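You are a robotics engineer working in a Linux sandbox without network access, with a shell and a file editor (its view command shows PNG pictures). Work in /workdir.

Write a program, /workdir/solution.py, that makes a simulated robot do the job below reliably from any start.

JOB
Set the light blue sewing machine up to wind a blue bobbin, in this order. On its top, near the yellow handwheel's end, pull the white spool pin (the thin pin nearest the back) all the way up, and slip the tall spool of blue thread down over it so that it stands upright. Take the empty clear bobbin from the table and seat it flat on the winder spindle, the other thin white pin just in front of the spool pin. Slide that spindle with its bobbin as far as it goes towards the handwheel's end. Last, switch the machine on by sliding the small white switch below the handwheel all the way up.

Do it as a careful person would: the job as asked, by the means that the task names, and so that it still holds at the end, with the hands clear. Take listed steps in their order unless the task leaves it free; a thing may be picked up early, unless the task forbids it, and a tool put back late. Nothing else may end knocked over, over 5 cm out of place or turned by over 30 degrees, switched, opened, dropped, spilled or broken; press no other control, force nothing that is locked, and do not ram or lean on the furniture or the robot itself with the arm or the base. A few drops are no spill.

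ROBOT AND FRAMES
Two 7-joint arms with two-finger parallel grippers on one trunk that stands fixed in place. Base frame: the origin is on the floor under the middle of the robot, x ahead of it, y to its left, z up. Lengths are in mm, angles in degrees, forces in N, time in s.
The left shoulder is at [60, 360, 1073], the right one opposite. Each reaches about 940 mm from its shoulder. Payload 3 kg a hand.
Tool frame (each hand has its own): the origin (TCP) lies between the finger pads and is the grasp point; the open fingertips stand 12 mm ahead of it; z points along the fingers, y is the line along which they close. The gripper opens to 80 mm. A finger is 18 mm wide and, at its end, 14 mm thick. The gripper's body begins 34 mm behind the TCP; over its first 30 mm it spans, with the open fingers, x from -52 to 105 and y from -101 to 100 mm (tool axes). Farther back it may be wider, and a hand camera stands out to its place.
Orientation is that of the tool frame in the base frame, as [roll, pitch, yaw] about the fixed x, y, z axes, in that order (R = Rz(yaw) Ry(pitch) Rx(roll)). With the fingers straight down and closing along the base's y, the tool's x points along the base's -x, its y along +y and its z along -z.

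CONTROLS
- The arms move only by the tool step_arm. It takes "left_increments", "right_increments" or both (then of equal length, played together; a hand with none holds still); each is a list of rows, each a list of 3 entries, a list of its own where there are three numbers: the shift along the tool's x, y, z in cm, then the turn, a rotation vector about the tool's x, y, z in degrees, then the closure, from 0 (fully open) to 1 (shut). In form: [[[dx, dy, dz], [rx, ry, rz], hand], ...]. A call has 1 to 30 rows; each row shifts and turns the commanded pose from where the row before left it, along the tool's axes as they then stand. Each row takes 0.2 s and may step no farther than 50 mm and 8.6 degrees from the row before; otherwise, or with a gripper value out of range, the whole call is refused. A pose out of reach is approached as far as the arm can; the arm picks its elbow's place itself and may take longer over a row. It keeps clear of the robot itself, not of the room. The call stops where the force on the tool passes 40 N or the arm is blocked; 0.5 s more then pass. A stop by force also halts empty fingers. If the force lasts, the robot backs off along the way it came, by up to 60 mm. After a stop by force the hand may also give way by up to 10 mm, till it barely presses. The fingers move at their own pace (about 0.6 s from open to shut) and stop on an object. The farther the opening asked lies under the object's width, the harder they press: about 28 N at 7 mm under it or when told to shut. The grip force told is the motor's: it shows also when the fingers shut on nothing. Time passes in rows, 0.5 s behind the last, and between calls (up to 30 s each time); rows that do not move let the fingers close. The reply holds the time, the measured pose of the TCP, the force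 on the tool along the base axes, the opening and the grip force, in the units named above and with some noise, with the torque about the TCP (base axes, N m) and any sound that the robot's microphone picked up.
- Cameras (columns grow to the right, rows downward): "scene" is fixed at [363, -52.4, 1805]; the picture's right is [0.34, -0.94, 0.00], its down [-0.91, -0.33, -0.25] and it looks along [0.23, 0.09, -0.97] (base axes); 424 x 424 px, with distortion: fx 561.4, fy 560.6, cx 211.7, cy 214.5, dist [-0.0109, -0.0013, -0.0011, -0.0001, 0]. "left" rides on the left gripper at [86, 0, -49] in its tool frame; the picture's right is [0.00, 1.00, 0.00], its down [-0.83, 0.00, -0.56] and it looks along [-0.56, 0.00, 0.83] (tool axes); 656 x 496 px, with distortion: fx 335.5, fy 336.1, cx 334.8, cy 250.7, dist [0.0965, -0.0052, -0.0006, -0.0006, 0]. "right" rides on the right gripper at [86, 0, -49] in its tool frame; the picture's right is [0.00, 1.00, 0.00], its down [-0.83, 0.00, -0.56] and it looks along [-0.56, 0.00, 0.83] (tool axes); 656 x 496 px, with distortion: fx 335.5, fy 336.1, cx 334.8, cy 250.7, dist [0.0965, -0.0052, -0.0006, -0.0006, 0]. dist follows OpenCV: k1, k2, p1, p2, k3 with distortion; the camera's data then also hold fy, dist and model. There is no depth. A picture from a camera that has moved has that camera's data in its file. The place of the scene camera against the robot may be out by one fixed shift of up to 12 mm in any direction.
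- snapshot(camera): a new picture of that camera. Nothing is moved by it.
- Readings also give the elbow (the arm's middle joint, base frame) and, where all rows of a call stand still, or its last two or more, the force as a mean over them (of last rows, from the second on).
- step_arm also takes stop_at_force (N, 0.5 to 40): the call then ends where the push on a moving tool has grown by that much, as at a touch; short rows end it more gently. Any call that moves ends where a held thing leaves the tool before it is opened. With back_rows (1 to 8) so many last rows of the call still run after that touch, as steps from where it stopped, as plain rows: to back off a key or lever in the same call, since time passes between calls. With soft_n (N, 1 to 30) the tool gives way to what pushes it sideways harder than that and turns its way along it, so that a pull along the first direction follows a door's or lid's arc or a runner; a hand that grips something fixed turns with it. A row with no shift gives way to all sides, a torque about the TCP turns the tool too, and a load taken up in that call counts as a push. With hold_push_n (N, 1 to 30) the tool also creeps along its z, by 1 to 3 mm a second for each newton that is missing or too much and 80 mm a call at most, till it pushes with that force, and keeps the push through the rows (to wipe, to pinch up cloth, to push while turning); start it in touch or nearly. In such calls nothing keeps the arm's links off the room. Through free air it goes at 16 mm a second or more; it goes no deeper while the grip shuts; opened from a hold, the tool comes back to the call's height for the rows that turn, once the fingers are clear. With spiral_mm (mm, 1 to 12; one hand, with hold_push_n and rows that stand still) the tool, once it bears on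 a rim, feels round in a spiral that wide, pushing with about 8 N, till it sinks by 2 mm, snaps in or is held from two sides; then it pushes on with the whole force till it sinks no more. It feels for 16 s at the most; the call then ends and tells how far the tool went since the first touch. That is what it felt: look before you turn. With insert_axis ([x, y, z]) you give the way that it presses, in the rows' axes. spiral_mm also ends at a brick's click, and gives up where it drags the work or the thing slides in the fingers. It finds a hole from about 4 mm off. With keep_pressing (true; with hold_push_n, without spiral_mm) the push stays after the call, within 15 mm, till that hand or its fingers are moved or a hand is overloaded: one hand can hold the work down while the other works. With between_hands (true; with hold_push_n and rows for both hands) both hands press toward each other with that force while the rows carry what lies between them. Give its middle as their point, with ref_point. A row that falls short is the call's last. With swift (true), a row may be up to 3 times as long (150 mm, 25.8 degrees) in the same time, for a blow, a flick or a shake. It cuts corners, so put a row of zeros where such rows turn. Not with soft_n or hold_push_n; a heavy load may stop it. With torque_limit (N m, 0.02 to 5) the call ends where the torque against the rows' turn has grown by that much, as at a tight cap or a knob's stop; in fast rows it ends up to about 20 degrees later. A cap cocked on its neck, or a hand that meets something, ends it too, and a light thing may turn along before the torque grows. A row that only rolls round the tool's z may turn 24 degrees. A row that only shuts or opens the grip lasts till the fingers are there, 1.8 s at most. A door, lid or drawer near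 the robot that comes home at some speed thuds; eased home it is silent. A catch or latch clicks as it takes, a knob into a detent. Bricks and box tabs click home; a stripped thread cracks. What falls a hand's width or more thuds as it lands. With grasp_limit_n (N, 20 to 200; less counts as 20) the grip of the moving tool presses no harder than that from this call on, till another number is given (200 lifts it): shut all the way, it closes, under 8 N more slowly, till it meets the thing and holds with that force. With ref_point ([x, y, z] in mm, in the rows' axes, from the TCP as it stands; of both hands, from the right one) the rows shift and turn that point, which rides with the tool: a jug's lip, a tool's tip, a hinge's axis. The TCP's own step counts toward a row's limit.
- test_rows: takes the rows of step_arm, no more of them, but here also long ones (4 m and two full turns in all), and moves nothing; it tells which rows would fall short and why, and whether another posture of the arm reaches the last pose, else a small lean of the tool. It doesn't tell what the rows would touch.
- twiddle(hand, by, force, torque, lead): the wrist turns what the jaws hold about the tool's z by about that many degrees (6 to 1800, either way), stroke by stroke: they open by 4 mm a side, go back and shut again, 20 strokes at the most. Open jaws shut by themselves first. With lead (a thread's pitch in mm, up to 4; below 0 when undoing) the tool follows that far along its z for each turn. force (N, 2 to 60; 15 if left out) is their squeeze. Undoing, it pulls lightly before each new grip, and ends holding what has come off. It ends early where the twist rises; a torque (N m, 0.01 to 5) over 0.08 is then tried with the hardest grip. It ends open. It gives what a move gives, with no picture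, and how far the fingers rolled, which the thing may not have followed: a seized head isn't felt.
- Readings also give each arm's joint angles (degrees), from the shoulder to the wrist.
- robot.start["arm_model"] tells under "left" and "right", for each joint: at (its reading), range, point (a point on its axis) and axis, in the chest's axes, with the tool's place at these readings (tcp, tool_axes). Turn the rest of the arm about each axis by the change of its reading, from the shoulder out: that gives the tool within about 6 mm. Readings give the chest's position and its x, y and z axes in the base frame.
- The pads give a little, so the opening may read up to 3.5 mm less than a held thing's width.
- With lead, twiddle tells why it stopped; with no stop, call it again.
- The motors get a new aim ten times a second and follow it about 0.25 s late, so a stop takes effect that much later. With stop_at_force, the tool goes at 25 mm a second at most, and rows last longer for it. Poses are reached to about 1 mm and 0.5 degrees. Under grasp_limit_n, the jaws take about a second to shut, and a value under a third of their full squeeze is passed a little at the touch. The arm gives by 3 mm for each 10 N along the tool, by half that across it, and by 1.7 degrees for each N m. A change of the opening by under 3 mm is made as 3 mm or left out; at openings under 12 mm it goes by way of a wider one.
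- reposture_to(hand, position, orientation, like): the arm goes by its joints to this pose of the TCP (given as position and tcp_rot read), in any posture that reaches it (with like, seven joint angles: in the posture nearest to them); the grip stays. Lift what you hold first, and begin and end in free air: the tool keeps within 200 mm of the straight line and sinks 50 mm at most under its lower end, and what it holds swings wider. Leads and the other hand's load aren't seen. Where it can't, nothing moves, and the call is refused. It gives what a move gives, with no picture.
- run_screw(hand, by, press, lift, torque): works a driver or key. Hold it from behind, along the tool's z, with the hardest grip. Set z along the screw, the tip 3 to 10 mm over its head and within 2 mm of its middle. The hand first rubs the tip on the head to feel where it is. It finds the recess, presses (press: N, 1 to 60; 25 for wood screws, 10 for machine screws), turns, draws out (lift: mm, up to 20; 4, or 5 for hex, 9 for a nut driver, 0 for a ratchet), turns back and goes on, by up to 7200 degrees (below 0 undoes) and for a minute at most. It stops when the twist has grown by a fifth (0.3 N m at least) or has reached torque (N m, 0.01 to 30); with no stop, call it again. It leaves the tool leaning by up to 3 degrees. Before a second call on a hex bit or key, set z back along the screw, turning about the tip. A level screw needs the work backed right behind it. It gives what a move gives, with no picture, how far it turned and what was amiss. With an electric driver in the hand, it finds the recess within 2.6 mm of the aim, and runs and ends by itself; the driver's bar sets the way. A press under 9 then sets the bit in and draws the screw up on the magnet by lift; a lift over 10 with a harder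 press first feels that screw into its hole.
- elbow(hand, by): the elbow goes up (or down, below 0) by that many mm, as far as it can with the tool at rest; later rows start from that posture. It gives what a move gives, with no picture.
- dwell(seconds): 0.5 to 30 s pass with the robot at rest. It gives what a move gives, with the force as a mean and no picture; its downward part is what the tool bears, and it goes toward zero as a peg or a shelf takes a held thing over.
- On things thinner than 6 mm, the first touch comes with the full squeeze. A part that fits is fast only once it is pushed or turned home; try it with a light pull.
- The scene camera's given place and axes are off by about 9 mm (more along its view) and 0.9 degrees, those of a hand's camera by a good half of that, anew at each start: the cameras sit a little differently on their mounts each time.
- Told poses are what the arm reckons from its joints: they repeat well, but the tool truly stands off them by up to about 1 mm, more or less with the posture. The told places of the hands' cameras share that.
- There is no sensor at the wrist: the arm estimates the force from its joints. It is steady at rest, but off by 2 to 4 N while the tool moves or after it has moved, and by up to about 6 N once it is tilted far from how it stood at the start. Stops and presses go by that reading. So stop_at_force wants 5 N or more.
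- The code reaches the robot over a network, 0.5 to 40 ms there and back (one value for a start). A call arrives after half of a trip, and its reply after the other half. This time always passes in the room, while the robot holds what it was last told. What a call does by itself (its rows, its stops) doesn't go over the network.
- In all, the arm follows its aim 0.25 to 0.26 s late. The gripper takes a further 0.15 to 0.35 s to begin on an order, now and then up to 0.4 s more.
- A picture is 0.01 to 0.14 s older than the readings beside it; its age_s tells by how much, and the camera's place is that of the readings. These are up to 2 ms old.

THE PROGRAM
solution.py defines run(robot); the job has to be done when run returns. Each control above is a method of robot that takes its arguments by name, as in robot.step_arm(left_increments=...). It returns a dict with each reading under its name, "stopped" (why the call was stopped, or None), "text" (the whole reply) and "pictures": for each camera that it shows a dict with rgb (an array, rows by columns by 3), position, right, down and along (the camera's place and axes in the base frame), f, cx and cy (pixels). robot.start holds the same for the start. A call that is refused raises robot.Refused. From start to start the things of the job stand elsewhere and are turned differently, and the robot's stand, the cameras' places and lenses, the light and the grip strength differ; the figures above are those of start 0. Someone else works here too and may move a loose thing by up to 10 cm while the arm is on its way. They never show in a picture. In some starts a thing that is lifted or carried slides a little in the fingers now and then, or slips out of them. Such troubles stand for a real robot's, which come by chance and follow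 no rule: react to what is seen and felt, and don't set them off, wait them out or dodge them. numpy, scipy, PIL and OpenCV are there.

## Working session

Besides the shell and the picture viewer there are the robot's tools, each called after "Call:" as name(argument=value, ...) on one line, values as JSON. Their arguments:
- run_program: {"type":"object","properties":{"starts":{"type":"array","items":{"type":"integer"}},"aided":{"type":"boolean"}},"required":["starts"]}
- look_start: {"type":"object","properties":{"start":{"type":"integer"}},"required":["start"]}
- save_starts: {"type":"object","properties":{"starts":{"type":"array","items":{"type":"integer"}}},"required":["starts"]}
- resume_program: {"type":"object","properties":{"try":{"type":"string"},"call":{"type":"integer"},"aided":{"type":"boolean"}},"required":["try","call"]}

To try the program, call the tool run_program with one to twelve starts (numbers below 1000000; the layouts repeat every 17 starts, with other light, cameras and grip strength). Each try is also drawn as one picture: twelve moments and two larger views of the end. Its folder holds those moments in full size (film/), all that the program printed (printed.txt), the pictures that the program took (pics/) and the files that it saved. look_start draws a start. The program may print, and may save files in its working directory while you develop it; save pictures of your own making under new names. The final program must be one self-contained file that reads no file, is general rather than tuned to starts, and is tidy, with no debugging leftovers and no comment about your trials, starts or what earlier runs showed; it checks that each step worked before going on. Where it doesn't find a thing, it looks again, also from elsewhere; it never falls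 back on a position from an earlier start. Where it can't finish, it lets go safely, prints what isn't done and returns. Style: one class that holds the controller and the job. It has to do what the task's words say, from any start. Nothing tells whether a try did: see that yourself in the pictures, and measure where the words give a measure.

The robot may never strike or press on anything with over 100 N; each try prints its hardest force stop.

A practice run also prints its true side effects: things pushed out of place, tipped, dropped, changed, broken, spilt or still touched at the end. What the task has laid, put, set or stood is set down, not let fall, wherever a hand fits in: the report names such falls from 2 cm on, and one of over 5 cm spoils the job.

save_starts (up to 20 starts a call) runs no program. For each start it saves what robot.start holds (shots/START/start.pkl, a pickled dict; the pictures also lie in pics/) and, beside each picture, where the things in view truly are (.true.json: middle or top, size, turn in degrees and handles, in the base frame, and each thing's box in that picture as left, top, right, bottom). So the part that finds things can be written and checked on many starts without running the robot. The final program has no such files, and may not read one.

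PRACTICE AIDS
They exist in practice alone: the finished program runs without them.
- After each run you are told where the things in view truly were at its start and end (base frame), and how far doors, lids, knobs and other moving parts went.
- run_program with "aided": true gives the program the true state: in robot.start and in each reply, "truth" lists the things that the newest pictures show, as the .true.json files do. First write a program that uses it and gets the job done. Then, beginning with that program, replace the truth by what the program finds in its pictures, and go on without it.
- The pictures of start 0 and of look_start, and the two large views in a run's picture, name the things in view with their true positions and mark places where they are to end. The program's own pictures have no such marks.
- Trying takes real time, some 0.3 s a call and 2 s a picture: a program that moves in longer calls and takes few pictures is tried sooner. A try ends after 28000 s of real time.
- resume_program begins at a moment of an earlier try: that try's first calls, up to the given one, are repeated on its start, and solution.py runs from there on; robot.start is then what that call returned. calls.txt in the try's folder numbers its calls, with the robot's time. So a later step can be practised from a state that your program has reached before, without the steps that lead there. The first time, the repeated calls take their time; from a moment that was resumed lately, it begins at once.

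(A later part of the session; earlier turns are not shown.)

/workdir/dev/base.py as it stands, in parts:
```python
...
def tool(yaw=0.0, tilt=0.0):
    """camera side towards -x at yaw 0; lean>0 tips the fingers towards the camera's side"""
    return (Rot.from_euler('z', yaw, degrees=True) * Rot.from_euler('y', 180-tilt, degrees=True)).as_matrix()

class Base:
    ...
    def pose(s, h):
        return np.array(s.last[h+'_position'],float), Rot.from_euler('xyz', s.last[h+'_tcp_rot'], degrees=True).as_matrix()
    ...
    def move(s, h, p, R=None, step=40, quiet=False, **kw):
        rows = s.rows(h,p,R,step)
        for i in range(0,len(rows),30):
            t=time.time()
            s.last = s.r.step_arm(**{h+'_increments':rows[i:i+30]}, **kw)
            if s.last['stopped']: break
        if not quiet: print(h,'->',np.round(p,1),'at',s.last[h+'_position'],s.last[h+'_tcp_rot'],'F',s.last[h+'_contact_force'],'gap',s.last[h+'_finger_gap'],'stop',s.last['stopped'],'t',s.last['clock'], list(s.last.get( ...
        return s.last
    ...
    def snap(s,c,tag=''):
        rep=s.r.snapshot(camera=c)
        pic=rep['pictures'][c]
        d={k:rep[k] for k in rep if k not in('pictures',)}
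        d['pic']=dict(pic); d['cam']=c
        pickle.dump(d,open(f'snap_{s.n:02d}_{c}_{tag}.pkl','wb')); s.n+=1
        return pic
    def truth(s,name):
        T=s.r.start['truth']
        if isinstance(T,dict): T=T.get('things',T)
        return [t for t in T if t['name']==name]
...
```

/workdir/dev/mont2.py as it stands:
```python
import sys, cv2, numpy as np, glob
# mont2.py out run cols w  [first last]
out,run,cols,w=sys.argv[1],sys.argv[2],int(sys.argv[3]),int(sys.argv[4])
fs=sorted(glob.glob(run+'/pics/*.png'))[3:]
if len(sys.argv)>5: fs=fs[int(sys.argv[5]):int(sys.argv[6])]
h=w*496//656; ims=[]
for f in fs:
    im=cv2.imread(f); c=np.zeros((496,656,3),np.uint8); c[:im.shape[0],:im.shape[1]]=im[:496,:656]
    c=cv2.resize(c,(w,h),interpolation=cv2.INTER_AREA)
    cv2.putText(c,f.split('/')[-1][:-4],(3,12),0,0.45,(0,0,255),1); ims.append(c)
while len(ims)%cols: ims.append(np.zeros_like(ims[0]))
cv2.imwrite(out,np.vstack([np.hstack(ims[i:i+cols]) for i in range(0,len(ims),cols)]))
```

View /workdir/dev/a.png

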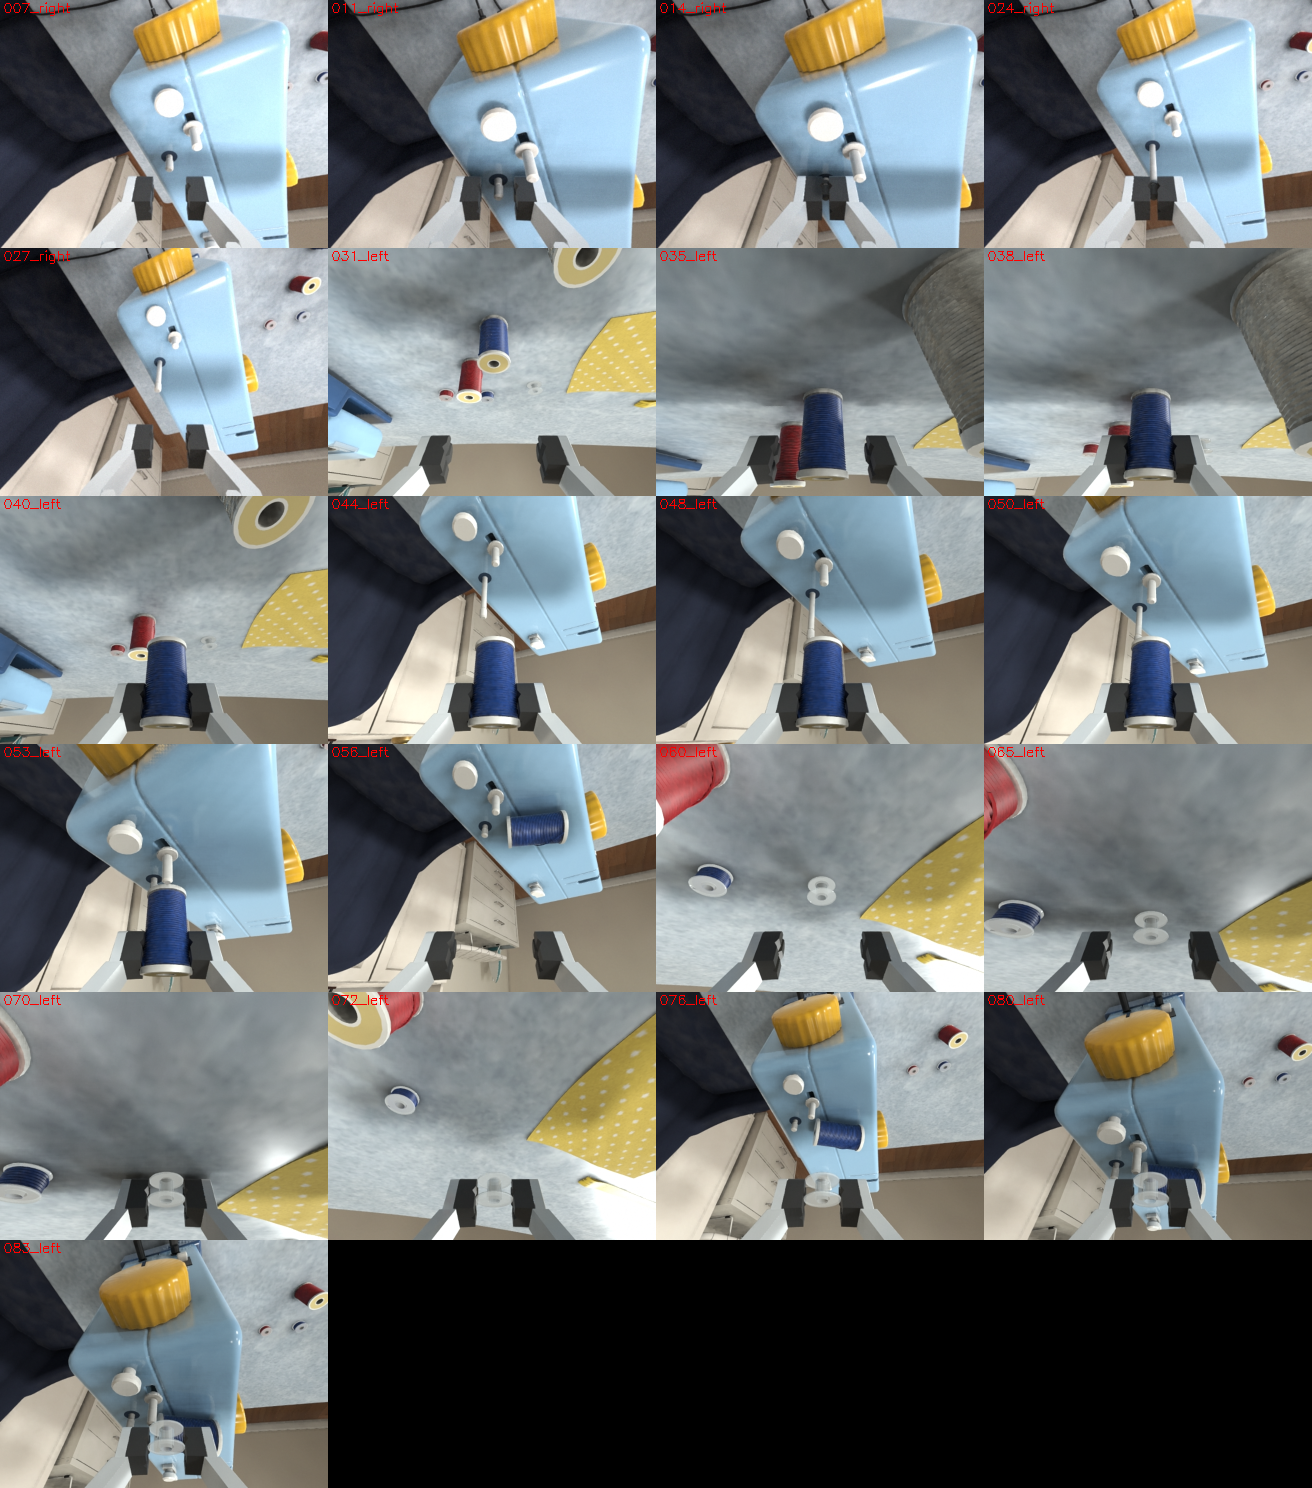

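```bash
cd /workdir; python3 -c "
import pickle, numpy as np, cv2
ims=[]
for s in range(1,17):
    d=pickle.load(open(f'shots/{s}/start.pkl','rb'))
    p=d['pictures']['left']; print(s,p['f'],p['fy'],p['cx'],p['cy'],p['dist'][:2], d['pictures']['right']['cx'], d['left_finger_gap'])
    im=cv2.resize(p['rgb'][:,:,::-1].copy(),(328,248),interpolation=cv2.INTER_AREA)
    cv2.putText(im,str(s),(5,20),0,0.7,(0,0,255),2)
    ims.append(im)
cv2.imwrite('dev/m0.png',np.vstack([np.hstack(ims[i*4:i*4+4]) for i in range(4)]))
"
```

```text
1 335.5 336.1 334.8 250.7 [ 0.0965 -0.0052] 334.8 80.0
2 335.5 336.1 334.8 250.7 [ 0.0965 -0.0052] 334.8 80.0
3 335.5 336.1 334.8 250.7 [ 0.0965 -0.0052] 334.8 80.1
4 335.5 336.1 334.8 250.7 [ 0.0965 -0.0052] 334.8 80.0
5 335.5 336.1 334.8 250.7 [ 0.0965 -0.0052] 334.8 80.1
6 335.5 336.1 334.8 250.7 [ 0.0965 -0.0052] 334.8 80.0
7 335.5 336.1 334.8 250.7 [ 0.0965 -0.0052] 334.8 79.9
8 335.5 336.1 334.8 250.7 [ 0.0965 -0.0052] 334.8 80.1
9 335.5 336.1 334.8 250.7 [ 0.0965 -0.0052] 334.8 79.9
10 335.5 336.1 334.8 250.7 [ 0.0965 -0.0052] 334.8 80.1
11 335.5 336.1 334.8 250.7 [ 0.0965 -0.0052] 334.8 79.9
12 335.5 336.1 334.8 250.7 [ 0.0965 -0.0052] 334.8 79.9
13 335.5 336.1 334.8 250.7 [ 0.0965 -0.0052] 334.8 80.1
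14 335.5 336.1 334.8 250.7 [ 0.0965 -0.0052] 334.8 79.9
15 335.5 336.1 334.8 250.7 [ 0.0965 -0.0052] 334.8 80.1
16 335.5 336.1 334.8 250.7 [ 0.0965 -0.0052] 334.8 80.0
```

View /workdir/dev/m0.png

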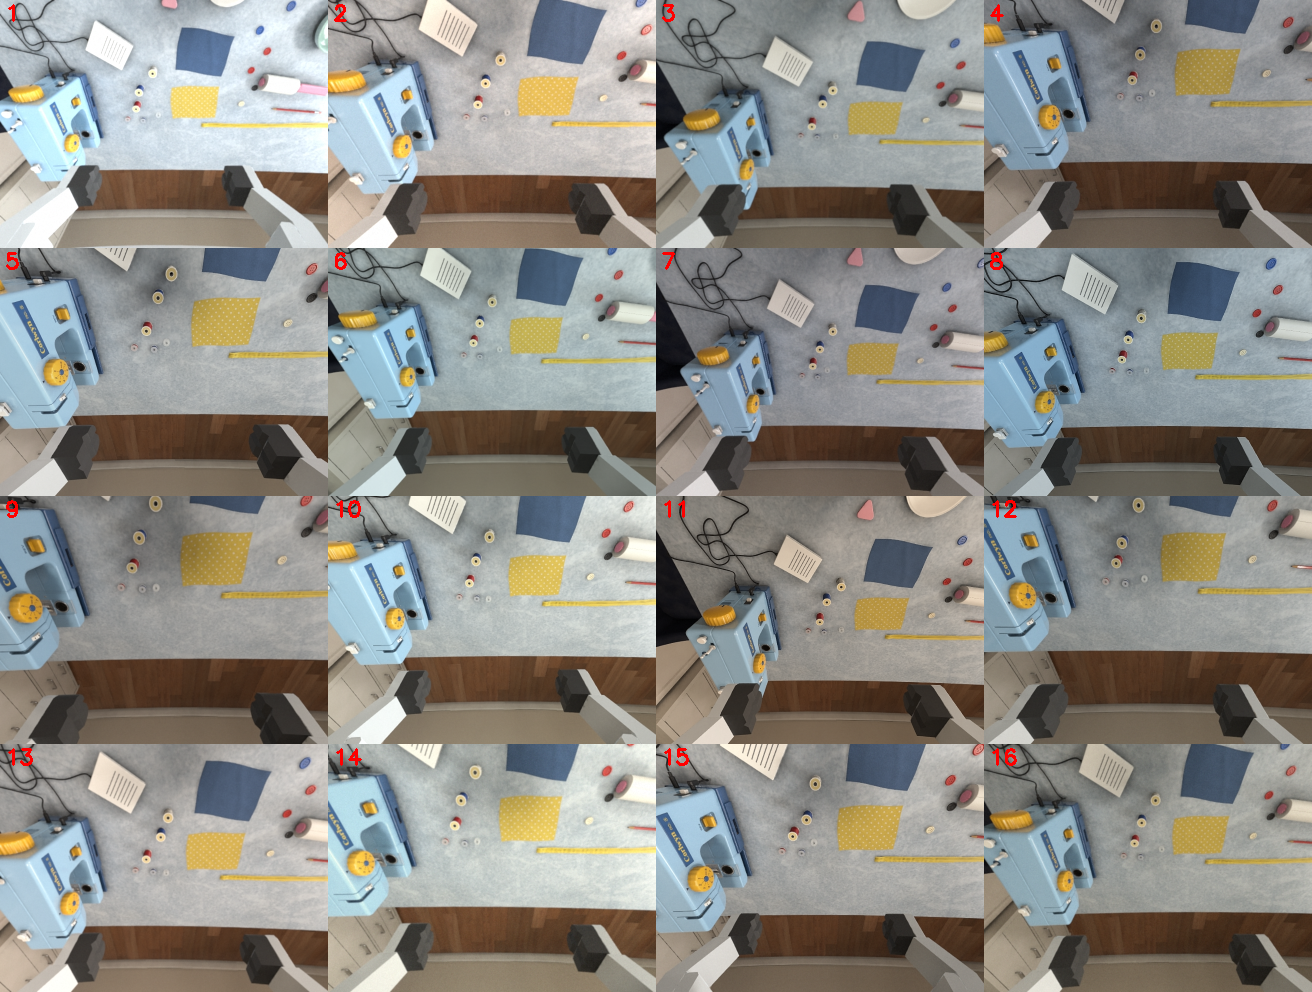

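```bash
cd /workdir; python3 -c "
import pickle, numpy as np, cv2
from scipy.spatial.transform import Rotation as Rot
np.set_printoptions(precision=2,suppress=True)
for s in range(17):
    d=pickle.load(open(f'shots/{s}/start.pkl','rb')); o=[]
    for h in ('left','right'):
        p=d['pictures'][h]; R=Rot.from_euler('xyz',d[h+'_tcp_rot'],degrees=True).as_matrix()
        o+= [R.T@(p['position']-np.array(d[h+'_position'])), R.T@p['along'], R.T@p['right']]
    print(s,*o)
"
cat > dev/e4.py <<'EOF'
def run(robot):
    b=Base(robot); A=np.array; Z=A([0,0,1.])
    pin=A(b.truth('spool pin seat')[0]['top']); bob=A(b.truth('empty bobbin')[0]['centre'])
    spool=min((A(t['centre']) for t in b.truth('thread spool')),key=lambda c:np.linalg.norm(c-pin-[-15,267,-214]))
    pickle.dump(dict(pin=pin,bob=bob,spool=spool,start=robot.start),open('true.pkl','wb'))
    def look(h,p,R,tag):
        b.move(h,p,R,quiet=True); b.snap(h,tag)
    b.move('left',[520,300,1200],tool(0),quiet=True)
    look('right',pin+[40,20,170],tool(0),'far')
    look('right',pin+[10,10,70],tool(0),'top')
    look('right',pin+[30,-25,50],tool(-20),'top')
    look('right',pin+[20,45,50],tool(0),'top')
    look('right',pin+[-10,10,45],tool(-50),'top')
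    look('right',pin+[-10,10,45],tool(50),'top')
    b.grip['right']=1-20/80
    look('right',pin+[0,0,45],tool(-20),'top')
    b.grip['right']=0
    b.move('right',pin+[-170,80,80],tool(0,30),quiet=True)
    look('right',pin+[-150,80,-70],tool(0,40),'sw')
    look('right',pin+[-120,75,-115],tool(0,50),'sw')
    look('right',pin+[-120,45,-115],tool(15,50),'sw')
    b.move('right',pin+[-170,80,80],tool(0,30),quiet=True)
    b.move('right',[450,-350,1160],tool(0),quiet=True)
    c=(bob+spool)/2
    look('left',[c[0]+40,c[1],1000],tool(0),'table')
    look('left',[c[0]+60,c[1]+40,900],tool(0,-10),'table')
    look('left',[c[0],c[1]-20,900],tool(0,0),'table')
    look('left',bob+[0,0,90],tool(20,10),'bob')
    look('left',spool+[0,0,90],tool(-20,20),'spool')
    b.move('left',[c[0],c[1],1090],tool(-12,10),quiet=True)
    look('left',pin+[-20,23,90],tool(-12,15),'top')
    look('left',pin+[-20,23,45],tool(-12,15),'top')
    look('left',pin+[0,50,45],tool(-12,15),'top')
    look('left',pin+[0,0,90],tool(-35,22),'top')
EOF
cat dev/base.py dev/e4.py > solution.py
```

```text
0 [ 86.3    0.51 -49.1 ] [-0.56  0.    0.83] [-0.  1. -0.] [ 85.2  -0.3 -47.9] [-0.56  0.    0.83] [ 0.  1. -0.]
1 [ 86.92  -0.05 -47.45] [-0.56 -0.    0.83] [-0.  1.  0.] [ 85.3   1.2 -48.1] [-0.56 -0.    0.83] [-0.  1.  0.]
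2 [ 85.9   0.4 -49. ] [-0.56  0.    0.83] [ 0.  1. -0.] [ 85.42  -1.   -48.25] [-0.56  0.    0.83] [-0.  1. -0.]
3 [ 86.39  -0.01 -49.25] [-0.56  0.    0.83] [ 0.  1. -0.] [ 85.5    1.05 -48.2 ] [-0.56  0.    0.83] [ 0.  1. -0.]
4 [ 86.49  -0.15 -49.15] [-0.56  0.    0.83] [ 0.  1. -0.] [ 85.48   0.78 -48.35] [-0.56  0.    0.83] [ 0.  1. -0.]
5 [ 86.5   0.6 -48.7] [-0.56 -0.    0.83] [-0.  1. -0.] [ 84.62  -0.35 -48.05] [-0.56 -0.    0.83] [-0.  1.  0.]
6 [ 86.     0.35 -49.1 ] [-0.56 -0.    0.83] [0. 1. 0.] [ 85.    0.3 -48.1] [-0.56 -0.    0.83] [-0.  1.  0.]
7 [ 85.6   0.1 -49.2] [-0.56  0.    0.83] [-0.  1. -0.] [ 86.   -0.8 -48.3] [-0.56 -0.    0.83] [-0.  1.  0.]
8 [ 86.2  -0.4 -48.9] [-0.56 -0.    0.83] [-0.  1. -0.] [ 86.2    0.72 -48.6 ] [-0.56  0.    0.83] [-0.  1. -0.]
9 [ 85.6   0.5 -48.9] [-0.56  0.    0.83] [ 0.  1. -0.] [ 85.8  -1.1 -48.3] [-0.56  0.    0.83] [ 0.  1. -0.]
10 [ 85.6  -0.3 -49.1] [-0.56 -0.    0.83] [0. 1. 0.] [ 88.7   -0.44 -47.5 ] [-0.56 -0.    0.83] [0. 1. 0.]
11 [ 86.1   0.6 -48.8] [-0.56 -0.    0.83] [-0.  1. -0.] [ 85.3   -0.55 -48.3 ] [-0.56 -0.    0.83] [-0.  1.  0.]
12 [ 86.    0.4 -49.3] [-0.56  0.    0.83] [-0.  1. -0.] [ 85.7   -1.15 -48.2 ] [-0.56  0.    0.83] [-0.  1. -0.]
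13 [ 86.5   0.  -48.8] [-0.56  0.    0.83] [ 0.  1. -0.] [ 85.6   0.7 -48.4] [-0.56  0.    0.83] [ 0.  1. -0.]
14 [ 85.29  -0.17 -49.05] [-0.56 -0.    0.83] [-0.  1.  0.] [ 86.79  -0.15 -48.55] [-0.56 -0.    0.83] [0. 1. 0.]
15 [ 85.4    0.21 -48.9 ] [-0.56 -0.    0.83] [-0.  1. -0.] [ 85.92  -1.53 -48.35] [-0.56  0.    0.83] [-0.  1. -0.]
16 [ 85.49  -0.25 -48.95] [-0.56  0.    0.83] [0. 1. 0.] [ 86.7  -0.7 -48.1] [-0.56 -0.    0.83] [-0.  1.  0.]
```

Call:
run_program(starts=[1,9,11], aided=true)

```text
start 1: the program ran to its end; ended at 44 s after 43 calls; force stops 0; side effects: spool pin was not taken as far as it goes; power switch was not taken as far as it goes; picture: runs/005_start1/film.png
truly, at the start (base frame, mm): spool pin middle [650.0, -217.0, 978.0], slid to -0.0 (shut 0.0, open 32.0); thread spool middle [638.0, 41.0, 772.0], turned -25.0 degrees; spool pin seat top [650.0, -217.0, 986.0], turned -180.0 degrees; empty bobbin middle [746.0, 101.0, 756.0], turned 38.0 degrees; winder spindle seat top [630.0, -194.0, 990.0], turned -180.0 degrees; power switch middle [587.0, -159.0, 853.0], slid to -0.0 (shut 0.0, open 10.0); winder spindle middle [630.0, -194.0, 995.0], turned to -0.0 degrees (shut 0.0, open 360.0); handwheel middle [580.0, -187.0, 940.0], turned to -0.0 degrees (shut 0.0, open 360.0); stitch dial middle [726.0, -130.0, 947.0], turned to 40.0 degrees (shut 0.0, open 280.0); sewing machine middle [727.0, -187.0, 875.0], turned -180.0 degrees; tension dial middle [783.0, -146.0, 954.0], turned to 80.0 degrees (shut 0.0, open 160.0); presser foot lever middle [799.0, -259.0, 885.0], turned to -0.0 degrees (shut 0.0, open 55.0); reverse lever middle [645.0, -137.0, 851.0], slid to -0.0 (shut 0.0, open 12.0);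 power plug middle [580.0, -207.0, 802.0], turned -90.0 degrees; pedal plug middle [582.0, -165.0, 809.0], turned -90.0 degrees
truly, at the end (base frame, mm): spool pin middle [650.0, -217.0, 978.0], slid to -0.0 (shut 0.0, open 32.0); thread spool middle [638.0, 41.0, 772.0], turned -25.0 degrees; spool pin seat top [650.0, -217.0, 986.0], turned -180.0 degrees; empty bobbin middle [746.0, 101.0, 756.0], turned 38.0 degrees; winder spindle seat top [630.0, -194.0, 990.0], turned -180.0 degrees; power switch middle [587.0, -159.0, 853.0], slid to -0.0 (shut 0.0, open 10.0); winder spindle middle [630.0, -194.0, 995.0], turned to -0.0 degrees (shut 0.0, open 360.0); handwheel middle [580.0, -187.0, 940.0], turned to -0.0 degrees (shut 0.0, open 360.0); stitch dial middle [726.0, -130.0, 947.0], turned to 40.0 degrees (shut 0.0, open 280.0); tension dial middle [783.0, -146.0, 954.0], turned to 80.0 degrees (shut 0.0, open 160.0); sewing machine middle [727.0, -187.0, 875.0], turned -180.0 degrees; presser foot lever middle [799.0, -259.0, 885.0], turned to -0.0 degrees (shut 0.0, open 55.0); presser foot middle [800.0, -212.0, 843.0], slid to -0.0 (shut 0.0, open 8.0); pedal plug middle [582.0, -165.0, 809.0], turned -90.0 degrees; power plug middle [580.0, -207.0, 802.0], turned -90.0 degrees; pedal cord middle [466.0, -228.0, 753.0]
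truly, parts that move: spool pin slides from 0 (shut) to 32 (open) mm: -0 at the start, -0 to -0 on the way, -0 at the end; power switch slides from 0 (shut) to 10 (open) mm: -0 at the start, -0 to -0 on the way, -0 at the end; winder spindle turns from 0 (shut) to 360 (open) degrees: -0 at the start, -0 to -0 on the way, -0 at the end; handwheel turns from 0 (shut) to 360 (open) degrees: -0 at the start, -0 to -0 on the way, -0 at the end; stitch dial turns from 0 (shut) to 280 (open) degrees: 40 at the start, 40 to 40 on the way, 40 at the end; tension dial turns from 0 (shut) to 160 (open) degrees: 80 at the start, 80 to 80 on the way, 80 at the end; presser foot lever turns from 0 (shut) to 55 (open) degrees: -0 at the start, -0 to -0 on the way, -0 at the end; reverse lever slides from 0 (shut) to 12 (open) mm: -0 at the start, -0 to -0 on the way, -0 at the end

start 9: the program ran to its end; ended at 39 s after 43 calls; force stops 0; side effects: spool pin was not taken as far as it goes; power switch was not taken as far as it goes; picture: runs/005_start9/film.png
truly, at the start (base frame, mm): spool pin middle [650.0, -167.0, 978.0], slid to -0.0 (shut 0.0, open 32.0); thread spool middle [635.0, 100.0, 772.0], turned -180.0 degrees; spool pin seat top [650.0, -167.0, 986.0], turned -180.0 degrees; empty bobbin middle [767.0, 130.0, 756.0], turned -74.0 degrees; winder spindle seat top [630.0, -144.0, 990.0], turned -180.0 degrees; power switch middle [587.0, -109.0, 853.0], slid to -0.0 (shut 0.0, open 10.0); winder spindle middle [630.0, -144.0, 995.0], turned to -0.0 degrees (shut 0.0, open 360.0); handwheel middle [580.0, -137.0, 940.0], turned to -0.0 degrees (shut 0.0, open 360.0); stitch dial middle [726.0, -80.0, 947.0], turned to 40.0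 degrees (shut 0.0, open 280.0); tension dial middle [783.0, -96.0, 954.0], turned to 80.0 degrees (shut 0.0, open 160.0); reverse lever middle [645.0, -87.0, 851.0], slid to -0.0 (shut 0.0, open 12.0); thread spool middle [575.0, 140.0, 772.0], turned 180.0 degrees; thread spool middle [700.0, 75.0, 772.0], turned -180.0 degrees; sewing machine middle [727.0, -137.0, 875.0], turned -180.0 degrees; power plug middle [580.0, -157.0, 802.0], turned -90.0 degrees; wound bobbin middle [770.0, 90.0, 756.0], turned -180.0 degrees
truly, at the end (base frame, mm): spool pin middle [650.0, -167.0, 978.0], slid to -0.0 (shut 0.0, open 32.0); thread spool middle [635.0, 100.0, 772.0], turned -180.0 degrees; spool pin seat top [650.0, -167.0, 986.0], turned -180.0 degrees; empty bobbin middle [767.0, 130.0, 756.0], turned -74.0 degrees; winder spindle seat top [630.0, -144.0, 990.0], turned -180.0 degrees; power switch middle [587.0, -109.0, 853.0], slid to -0.0 (shut 0.0, open 10.0); winder spindle middle [630.0, -144.0, 995.0], turned to -0.0 degrees (shut 0.0, open 360.0); handwheel middle [580.0, -137.0, 940.0], turned to -0.0 degrees (shut 0.0, open 360.0); stitch dial middle [726.0, -80.0, 947.0], turned to 40.0 degrees (shut 0.0, open 280.0); sewing machine middle [727.0, -137.0, 875.0], turned -180.0 degrees; presser foot lever middle [799.0, -209.0, 885.0], turned to -0.0 degrees (shut 0.0, open 55.0); presser foot middle [800.0, -162.0, 843.0], slid to -0.0 (shut 0.0, open 8.0); pedal plug middle [582.0, -115.0, 809.0], turned -90.0 degrees; power plug middle [580.0, -157.0, 802.0], turned -90.0 degrees; pedal cord middle [466.0, -178.0, 753.0]; pedal tread middle [509.0, 17.0, 772.0], turned to -0.0 degrees (shut 0.0, open 7.0)
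truly, parts that move: spool pin slides from 0 (shut) to 32 (open) mm: -0 at the start, -0 to -0 on the way, -0 at the end; power switch slides from 0 (shut) to 10 (open) mm: -0 at the start, -0 to -0 on the way, -0 at the end; winder spindle turns from 0 (shut) to 360 (open) degrees: -0 at the start, -0 to -0 on the way, -0 at the end; handwheel turns from 0 (shut) to 360 (open) degrees: -0 at the start, -0 to -0 on the way, -0 at the end; stitch dial turns from 0 (shut) to 280 (open) degrees: 40 at the start, 40 to 40 on the way, 40 at the end; tension dial turns from 0 (shut) to 160 (open) degrees: 80 at the start, 80 to 80 on the way, 80 at the end; reverse lever slides from 0 (shut) to 12 (open) mm: -0 at the start, -0 to -0 on the way, -0 at the end; presser foot lever turns from 0 (shut) to 55 (open) degrees: -0 at the start, -0 to -0 on the way, -0 at the end

start 11: the program ran to its end; ended at 43 s after 43 calls; force stops 0; side effects: spool pin was not taken as far as it goes; power switch was not taken as far as it goes; picture: runs/005_start11/film.png
truly, at the start (base frame, mm): spool pin middle [700.0, -117.0, 978.0], slid to -0.0 (shut 0.0, open 32.0); thread spool middle [675.0, 148.0, 772.0], turned 102.0 degrees; spool pin seat top [700.0, -117.0, 986.0], turned 180.0 degrees; empty bobbin middle [811.0, 205.0, 756.0], turned -19.0 degrees; winder spindle seat top [680.0, -94.0, 990.0], turned 180.0 degrees; power switch middle [637.0, -59.0, 853.0], slid to -0.0 (shut 0.0, open 10.0); winder spindle middle [680.0, -94.0, 995.0], turned to -0.0 degrees (shut 0.0, open 360.0); handwheel middle [630.0, -87.0, 940.0], turned to -0.0 degrees (shut 0.0, open 360.0); stitch dial middle [776.0, -31.0, 947.0], turned to 40.0 degrees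 (shut 0.0, open 280.0); sewing machine middle [777.0, -87.0, 875.0], turned 180.0 degrees; reverse lever middle [694.0, -37.0, 851.0], slid to -0.0 (shut 0.0, open 12.0); tension dial middle [833.0, -46.0, 954.0], turned to 80.0 degrees (shut 0.0, open 160.0)
truly, at the end (base frame, mm): spool pin middle [700.0, -117.0, 978.0], slid to -0.0 (shut 0.0, open 32.0); thread spool middle [675.0, 148.0, 772.0], turned 102.0 degrees; spool pin seat top [700.0, -117.0, 986.0], turned 180.0 degrees; empty bobbin middle [811.0, 205.0, 756.0], turned -19.0 degrees; winder spindle seat top [680.0, -94.0, 990.0], turned 180.0 degrees; power switch middle [637.0, -59.0, 853.0], slid to -0.0 (shut 0.0, open 10.0); winder spindle middle [680.0, -94.0, 995.0], turned to -0.0 degrees (shut 0.0, open 360.0); handwheel middle [630.0, -87.0, 940.0], turned to -0.0 degrees (shut 0.0, open 360.0); stitch dial middle [776.0, -31.0, 947.0], turned to 40.0 degrees (shut 0.0, open 280.0); sewing machine middle [777.0, -87.0, 875.0], turned 180.0 degrees; presser foot lever middle [849.0, -159.0, 885.0], turned to -0.0 degrees (shut 0.0, open 55.0); presser foot middle [850.0, -112.0, 843.0], slid to -0.0 (shut 0.0, open 8.0); pedal plug middle [632.0, -65.0, 809.0], turned -90.0 degrees; power plug middle [630.0, -107.0, 802.0], turned -90.0 degrees; pedal cord middle [516.0, -128.0, 753.0]; pedal tread middle [559.0, 67.0, 772.0], turned to -0.0 degrees (shut 0.0, open 7.0)
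truly, parts that move: spool pin slides from 0 (shut) to 32 (open) mm: -0 at the start, -0 to -0 on the way, -0 at the end; power switch slides from 0 (shut) to 10 (open) mm: -0 at the start, -0 to -0 on the way, -0 at the end; winder spindle turns from 0 (shut) to 360 (open) degrees: -0 at the start, -0 to -0 on the way, -0 at the end; handwheel turns from 0 (shut) to 360 (open) degrees: -0 at the start, -0 to -0 on the way, -0 at the end; stitch dial turns from 0 (shut) to 280 (open) degrees: 40 at the start, 40 to 40 on the way, 40 at the end; reverse lever slides from 0 (shut) to 12 (open) mm: -0 at the start, -0 to -0 on the way, -0 at the end; tension dial turns from 0 (shut) to 160 (open) degrees: 80 at the start, 80 to 80 on the way, 80 at the end; presser foot lever turns from 0 (shut) to 55 (open) degrees: -0 at the start, -0 to -0 on the way, -0 at the end
```

```bash
cd /workdir; python3 -c "
import pickle, numpy as np, cv2, glob
from scipy.spatial.transform import Rotation as Rot
np.set_printoptions(precision=2,suppress=True)
for f in sorted(glob.glob('runs/005_start1/snap*.pkl')):
    d=pickle.load(open(f,'rb')); h=d['cam']
    p=d['pic']; R=Rot.from_euler('xyz',d[h+'_tcp_rot'],degrees=True).as_matrix()
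    M=R.T@np.array([p['right'],p['down'],p['along']]).T
    print(f[-22:],R.T@(p['position']-np.array(d[h+'_position'])), Rot.from_matrix(M).as_euler('xyz',degrees=True), d[h+'_position'], d[h+'_tcp_rot'],p['age_s'])
"; python3 dev/mont2.py dev/a.png runs/005_start1 5 262
```

```text
Traceback (most recent call last):
  File "<string>", line 7, in <module>
    p=d['pic']; R=Rot.from_euler('xyz',d[h+'_tcp_rot'],degrees=True).as_matrix()
                                       ~^^^^^^^^^^^^^^
KeyError: 'right_tcp_rot'
```

View /workdir/dev/a.png

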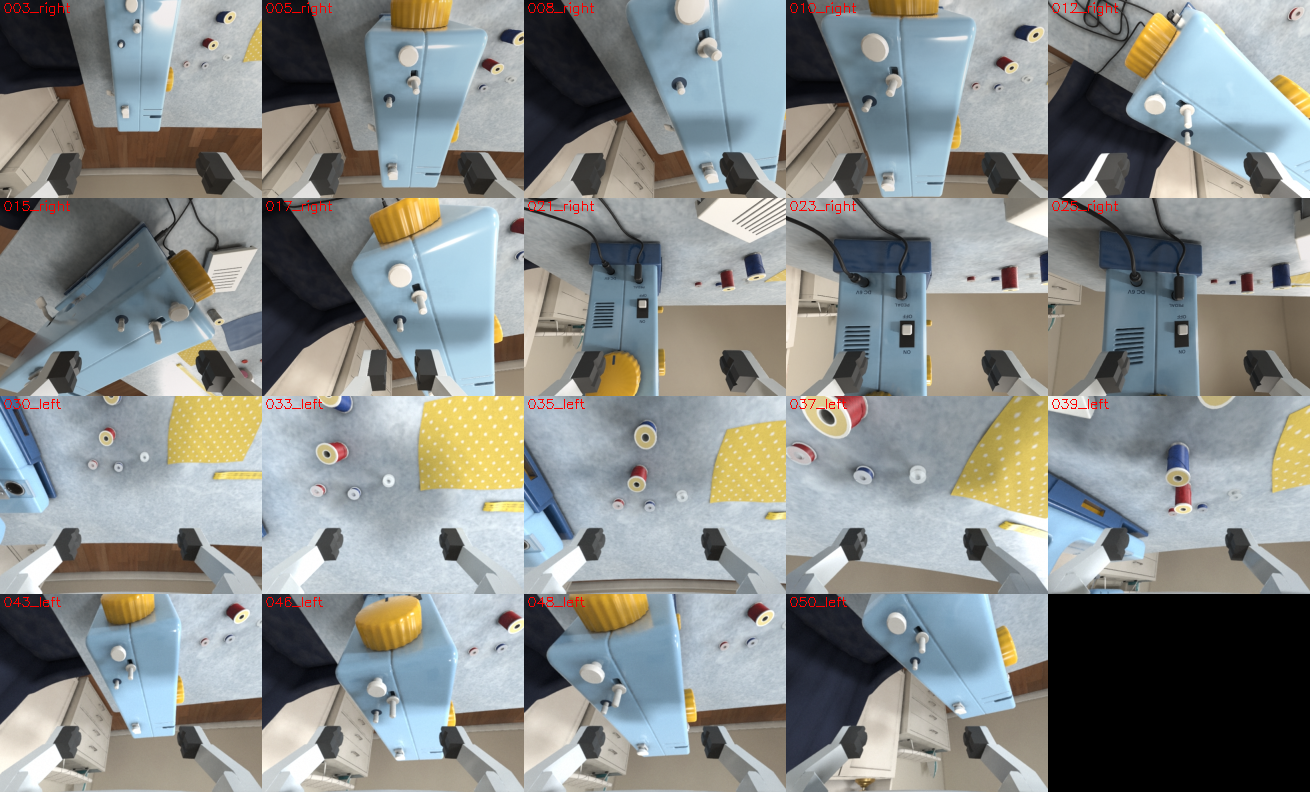

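```bash
cd /workdir; python3 -c "
import pickle, numpy as np, cv2, glob
from scipy.spatial.transform import Rotation as Rot
np.set_printoptions(precision=2,suppress=True)
d=pickle.load(open(sorted(glob.glob('runs/005_start1/snap*.pkl'))[0],'rb')); print({k:v for k,v in d.items() if k not in('pic','truth')})
import re
# run 004: compare printed tool poses with the camera places
L=[('snap_00_right_',[650.7,-117.0,1019.9],[179.9,0,159.9]),('snap_01_right_',[650.1,-117.2,1000.1],[179.9,-0.1,159.9]),('snap_02_right_',[650.2,-116.8,1000.2],[179.9,-0.1,159.9]),('snap_04_right_',[650.6,-116.2,1078.0],[-179.9,0.3,160.1]),('snap_05_left_',[644.1,151.7,861.2],[179.7,20,-180]),('snap_06_left_',[645.1,151.1,787.2],[-179.7,20,-180]),('snap_09_left_',[650.2,-117.1,1091.0],[179.8,20.3,150]),('snap_10_left_',[650,-117.2,1071.9],[179.9,20.2,150]),('snap_15_left_',[745.3,207.2,772],[-179.6,10.1,-150.2]),('snap_19_left_',[630.2,-94,1023.8],[179.9,9.9,168])]
for f,p0,r in L:
    p=pickle.load(open('runs/004_start0/'+f+'.pkl','rb'))['pic']; R=Rot.from_euler('xyz',r,degrees=True).as_matrix()
    M=R.T@np.array([p['right'],p['down'],p['along']]).T
    print(f,R.T@(p['position']-p0), Rot.from_matrix(M).as_euler('xyz',degrees=True))
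"
```

```text
{'stopped': None, 'text': 'taken', 'taken': '', 'cam': 'right'}
snap_00_right_ [ 84.97   0.08 -48.2 ] [-34.11   0.04  89.99]
snap_01_right_ [ 85.08  -0.14 -48.25] [-34.19   0.05  89.99]
snap_02_right_ [ 85.12  -0.05 -48.15] [-34.21  -0.01  89.94]
snap_04_right_ [ 84.81  -0.14 -48.24] [-34.13   0.08  90.03]
snap_05_left_ [ 86.31   0.36 -49.4 ] [-34.12  -0.    90.06]
snap_06_left_ [ 86.19   0.34 -49.14] [-34.18   0.08  89.97]
snap_09_left_ [ 86.49   0.55 -49.05] [-34.11  -0.05  90.  ]
snap_10_left_ [ 86.31   0.29 -49.34] [-34.09   0.04  89.97]
snap_15_left_ [ 85.91   0.36 -49.03] [-34.2    0.06  89.95]
snap_19_left_ [ 86.13   0.3  -49.04] [-34.15   0.11  89.94]
```

```bash
cd /workdir; cat > dev/vis.py <<'EOF'
import numpy as np, cv2, pickle, glob
from types import SimpleNamespace as NS
from scipy.spatial.transform import Rotation as Rot
from scipy.optimize import least_squares
from scipy.ndimage import map_coordinates
np.set_printoptions(precision=2,suppress=True,linewidth=200)
A=np.array
def rv(v): return cv2.Rodrigues(np.radians(np.asarray(v,float)))[0]
def mkview(pic):
    R=np.array([pic['right'],pic['down'],pic['along']],float).T
    u,_,vt=np.linalg.svd(R)
    return NS(rgb=pic['rgb'],img=cv2.GaussianBlur(pic['rgb'].astype(np.float32),(0,0),0.7),p=np.array(pic['position'],float),R=u@vt,
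      K=np.array([[pic['f'],0,pic['cx']],[0,pic.get('fy',pic['f']),pic['cy']],[0,0,1.]]),dist=np.array(pic.get('dist',[0]*5),float))
def cam(v,eye): return v.p+v.R@eye[:3], v.R@rv(eye[3:6])
def project(v,eye,P):
    c,R=cam(v,eye); q=(P-c)@R; z=np.maximum(q[...,2],1.); x=q[...,0]/z; y=q[...,1]/z
    k1,k2,p1,p2,k3=v.dist; r2=np.minimum(x*x+y*y,4); g=1+r2*(k1+r2*(k2+r2*k3))
    return np.stack([v.K[0,0]*(x*g+2*p1*x*y+p2*(r2+2*x*x))+v.K[0,2], v.K[1,1]*(y*g+p1*(r2+2*y*y)+2*p2*x*y)+v.K[1,2]],-1)
def ray(v,eye,uv):
    c,R=cam(v,eye)
    n=cv2.undistortPointsIter(np.array(uv,float).reshape(-1,1,2),v.K,v.dist,None,None,(3,30,1e-9))[:,0]
    return c,np.c_[n,np.ones(len(n))]@R.T
def onplane(v,eye,uv,z,ax=2):
    c,d=ray(v,eye,uv); return c+d*((z-c[ax])/d[:,ax])[:,None]
T=np.linspace(0,2*np.pi,48,endpoint=False)
def lathe(x,y,*prof): return np.vstack([np.c_[x+r*np.cos(T),y+r*np.sin(T),np.full(len(T),z)] for r,z in prof])
def outline(uv,step=2.0):
    idx=cv2.convexHull(uv.astype(np.float32),returnPoints=False)[:,0]
    a,b=idx,np.roll(idx,-1); d=uv[b]-uv[a]; L=np.linalg.norm(d,axis=1); cum=np.r_[0,np.cumsum(L)]
    s=np.arange(step/2,cum[-1],step); k=np.searchsorted(cum,s,'right')-1; t=(s-cum[k])/L[k]
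    n=np.c_[d[k,1],-d[k,0]]/L[k,None]; p=uv[a[k]]+d[k]*t[:,None]
    n*=np.sign(((p-uv.mean(0))*n).sum(1))[:,None]
    return a[k],b[k],t[:,None],p,n,uv[idx].astype(np.float32)
def edge(v,p,n,w,reach):
    s=np.arange(-reach-1,reach+1.01,0.5); t=np.c_[-n[:,1],n[:,0]]; prof=0
    for o in(-1,0,1):
        q=(p[:,None]+n[:,None]*s[None,:,None]+o*t[:,None]).astype(np.float32)
        prof=prof+cv2.remap(v.img,q[...,0],q[...,1],cv2.INTER_CUBIC,borderMode=cv2.BORDER_REPLICATE)/3
    g=prof[:,2:]-prof[:,:-2]; s=s[1:-1]
    g=np.linalg.norm(g,axis=2)/1.7 if w is None else g@np.array(w,float)
    peak=(g[:,1:-1]>=g[:,:-2])&(g[:,1:-1]>g[:,2:])
    k=np.argmax(np.where(peak,g[:,1:-1],0)*np.exp(-0.5*(s[1:-1]/reach)**2),1)+1; i=np.arange(len(p))
    a,b,c=g[i,k-1],g[i,k],g[i,k+1]
    off=s[k]+0.25*(a-c)/np.minimum(a-2*b+c,-1e-6)
    return off,np.where(peak[i,k-1],b,0)
def load(run,pat):
    return [mkview(pickle.load(open(f,'rb'))['pic']) for f in sorted(glob.glob(f'runs/{run}/snap_*{pat}*.pkl'))]
EOF
cat > dev/geo.py <<'EOF'
from vis import *
import sys
W=(-1,0,1); D=(.33,.33,.33)
S0=dict(cr=5.2,hr=2.7,h0=4.5,h1=12,sx=-20,sy=23,fr=5.7,f0=2.5,f1=4,sr=2.7,s1=20,tx=-41,ty=19,tr=7,t0=6.5,t1=11.5,ch=0.7)
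def parts(S):
    S=NS(**S); c=S.ch
    return [(lathe(0,0,(S.cr,0.1)),D),(lathe(0,0,(S.hr,S.h0),(S.hr,S.h1-c),(S.hr-c,S.h1)),W),
     (lathe(S.sx,S.sy,(S.fr,S.f0),(S.fr,S.f1)),W),(lathe(S.sx,S.sy,(S.sr,S.f1),(S.sr,S.s1-c),(S.sr-c,S.s1)),W),
     (lathe(S.tx,S.ty,(S.tr-c,S.t0),(S.tr,S.t0+c),(S.tr,S.t1-c),(S.tr-c,S.t1)),W),
     (lathe(S.tx,S.ty,(3.4,0),(3.4,S.t0)),0),(lathe(0,0,(2.2,0),(2.2,S.h0)),0),(lathe(S.sx,S.sy,(4.5,0),(4.5,S.f0)),0),
     (A([[x,y,0] for x in(-30,-20) for y in(20,26)],float),0)]
sets=[]
for run in ['005_start1','005_start9','005_start11']:
    tr=pickle.load(open(f'runs/{run}/true.pkl','rb'))
    for h in('right','left'):
        sets.append(NS(name=run+h,views=load(run,h+'_top')+load(run,h+'_far'),pin=tr['pin']))
# coarse start: search the image shift of the model per view, then solve the eye from these shifts
def score_shift(v,eye,P,R=45):
    g=[cv2.Sobel(v.img,cv2.CV_32F,*d,ksize=3)/8 for d in((1,0),(0,1))]; acc=np.zeros((2*R+1,2*R+1))
    for pts,w in P:
        if w==0: continue
        gx,gy=[cv2.GaussianBlur(x@A(w,np.float32),(0,0),1.5) for x in g]; m=np.hypot(gx,gy)+3; gx,gy=[np.pad(x/m,300) for x in(gx,gy)]
        _,_,_,p,n,_=outline(project(v,eye,pts))
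        for (x,y),nn in zip(np.round(p).astype(int)+300,n):
            if 250<y<830 and 250<x<990: acc+=gx[y-R:y+R+1,x-R:x+R+1]*nn[0]+gy[y-R:y+R+1,x-R:x+R+1]*nn[1]
    k=np.unravel_index(acc.argmax(),acc.shape); return A([k[1]-R,k[0]-R])
for s in sets:
    s.eye=np.zeros(6); s.pose=np.r_[s.pin,0.]; P=[(p+s.pin,w) for p,w in parts(S0)]; C=(s.pin+[-22,16,8])[None]
    for it in range(2):
        obs=[project(v,s.eye,C)[0]+score_shift(v,s.eye,P) for v in s.views]
        s.eye=least_squares(lambda e:np.r_[np.concatenate([project(v,e,C)[0]-o for v,o in zip(s.views,obs)]),e[:3]/5,e[3:]/.5],s.eye,loss='soft_l1').x
keys=list(S0); S=dict(S0)
def world(P,pose): return P@rv([0,0,pose[3]]).T+pose[:3]
for reach in(6,4,3,2,2,1.5):
    M=[]; PP=parts(S)
    for si,s in enumerate(sets):
        for v in s.views:
            O=[outline(project(v,s.eye,world(p,s.pose))) for p,w in PP]; v.dbg=[]
            for j,(pts,w) in enumerate(PP):
                if w==0: continue
                a,b,t,p,n,_=O[j]
                ok=A([all(cv2.pointPolygonTest(O[k][5],(float(x),float(y)),True)<-2 for k in range(len(PP)) if k!=j and not(j==4 and k==5 and 0)) for x,y in p])&(p[:,0]>5)&(p[:,1]>5)&(p[:,0]<650)&(p[:,1]<490)
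                off,g=edge(v,p,n,w,reach); ok&=g>3
                M.append((si,v,j,a[ok],b[ok],t[ok],(p+n*off[:,None])[ok],n[ok])); v.dbg.append((p,(p+n*off[:,None])[ok]))
    def res(x,parts_=False):
        Sx=dict(zip(keys,x[:len(keys)])); PP=parts(Sx); X=x[len(keys):].reshape(-1,10); r=[]
        for si,v,j,a,b,t,q,n in M:
            P=PP[j][0]; r.append(((project(v,X[si,:6],world(P[a]*(1-t)+P[b]*t,X[si,6:]))-q)*n).sum(1))
        if parts_: return r
        return np.concatenate(r+[(X[:,:3]/5).ravel()*.3,(X[:,3:6]/.5).ravel()*.3,X[:,9]*3,(x[:len(keys)]-A([S0[k] for k in keys]))*.1])
    x=np.r_[[S[k] for k in keys],np.concatenate([np.r_[s.eye,s.pose] for s in sets])]
    for it in range(4):
        r=res(x); J=np.stack([(res(x+np.eye(len(x))[i]*1e-3)-r)/1e-3 for i in range(len(x))],1); w=1/(1+(r/(0.25*reach))**2); w[-len(sets)*7-len(keys):]=1
        x=x-np.linalg.solve(J.T@(J*w[:,None]),J.T@(w*r))
    S=dict(zip(keys,x[:len(keys)]))
    for s,X in zip(sets,x[len(keys):].reshape(-1,10)): s.eye,s.pose=X[:6],X[6:]
    print(reach,np.median(np.abs(res(x))))
print({k:round(float(v),2) for k,v in S.items()})
for s in sets: print(s.name,s.eye,s.pose-np.r_[s.pin,0])
pickle.dump({s.name:(s.eye,s.pose) for s in sets},open('dev/eyes.pkl','wb'))
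ims=[]
for s in sets[:2]+sets[2:3]:
  for v in s.views[:4]:
    c=project(v,s.eye,world(A([[-22,14,8.]]),s.pose))[0]; k=2; M_=A([[k,0,160-k*c[0]],[0,k,160-k*c[1]]]); im=cv2.warpAffine(v.rgb[:,:,::-1].copy(),M_,(320,320),flags=cv2.INTER_CUBIC)
    for p,q in v.dbg:
        for x,y in np.round((p-c)*k+160).astype(int): cv2.circle(im,(x,y),0,(0,0,255),-1)
    ims.append(im)
cv2.imwrite('dev/a.png',np.vstack([np.hstack(ims[i:i+4]) for i in range(0,12,4)]))
EOF
time PYTHONPATH=dev python3 dev/geo.py
```

```text
Traceback (most recent call last):
  File "/workdir/dev/geo.py", line 1, in <module>
    from vis import *
  File "/workdir/dev/vis.py", line 1, in <module>
    import numpy as np, cv2, pickle, glob
ModuleNotFoundError: No module named 'cv2'

real	0m0.144s
user	0m0.183s
sys	0m0.028s
```

View /workdir/dev/a.png

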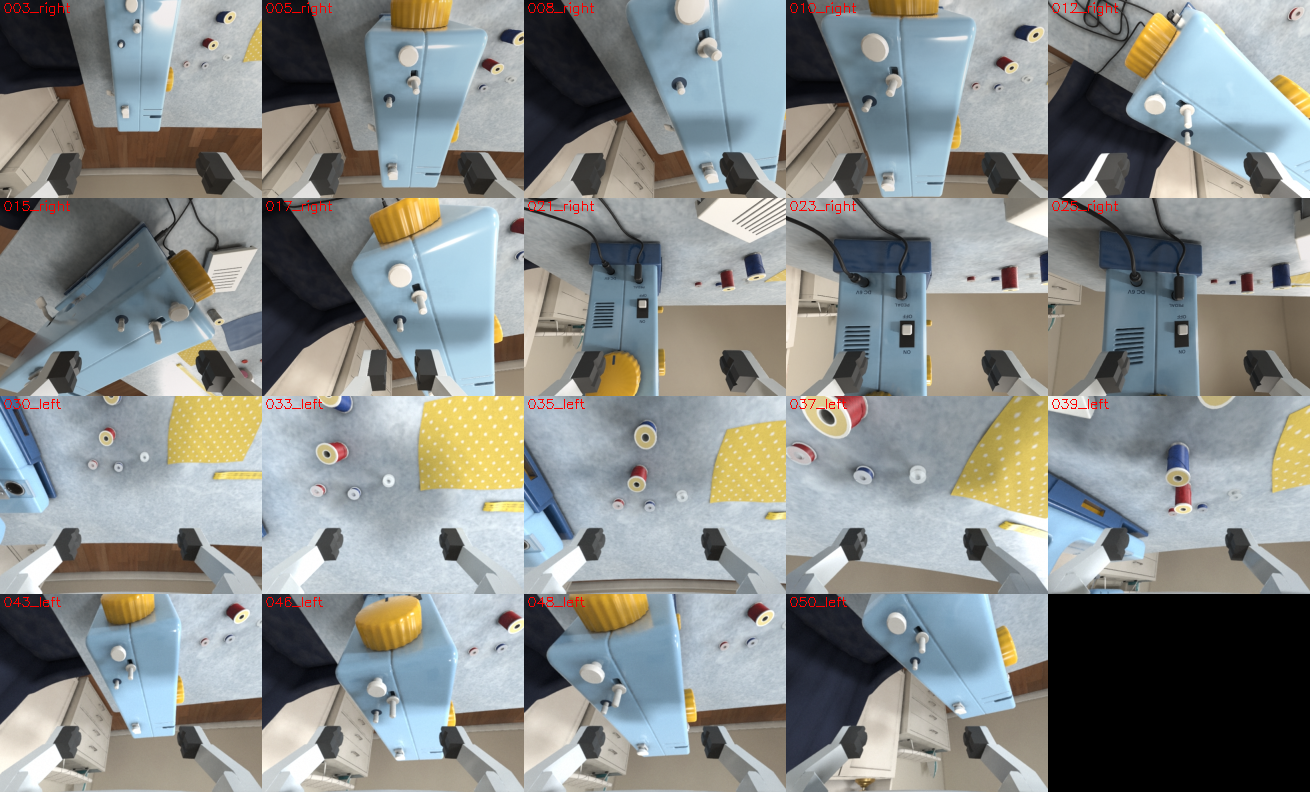

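```bash
cd /workdir; time python3 dev/geo.py
```

```text
6 0.28336274830225877
4 0.24428048691428578
3 0.24390440360076637
2 0.24923734417697452
2 0.2546646723836926
1.5 0.24616957453345978
{'cr': 5.86, 'hr': 2.69, 'h0': 4.63, 'h1': 12.49, 'sx': -20.01, 'sy': 22.94, 'fr': 5.94, 'f0': 2.69, 'f1': 3.43, 'sr': 2.69, 's1': 21.02, 'tx': -44.92, 'ty': 15.9, 'tr': 7.45, 't0': 6.73, 't1': 12.54, 'ch': 1.2}
005_start1right [ -4.57  11.13 -15.37  -0.26   0.77   0.3 ] [ 0.71  1.05 23.93  0.08]
005_start1left [  2.3    5.53 -14.28  -0.2    0.54  -0.57] [-2.62  0.1  -0.04  0.4 ]
005_start9right [ 0.34  6.16 -6.39 -0.15  0.28 -0.2 ] [ 0.09 -1.04  3.   -0.1 ]
005_start9left [ 8.9  21.61 -2.08  0.16  0.43  0.24] [ 4.06 10.4  29.29  0.28]
005_start11right [  0.48 -19.3   25.01  -0.02  -0.14   0.24] [  0.81  -1.18 -34.42  -0.26]
005_start11left [  5.73  25.34 -17.61   0.01  -0.56  -0.22] [ 2.92  9.89 34.16 -0.38]
real	0m23.144s
user	0m24.780s
sys	0m0.820s
```

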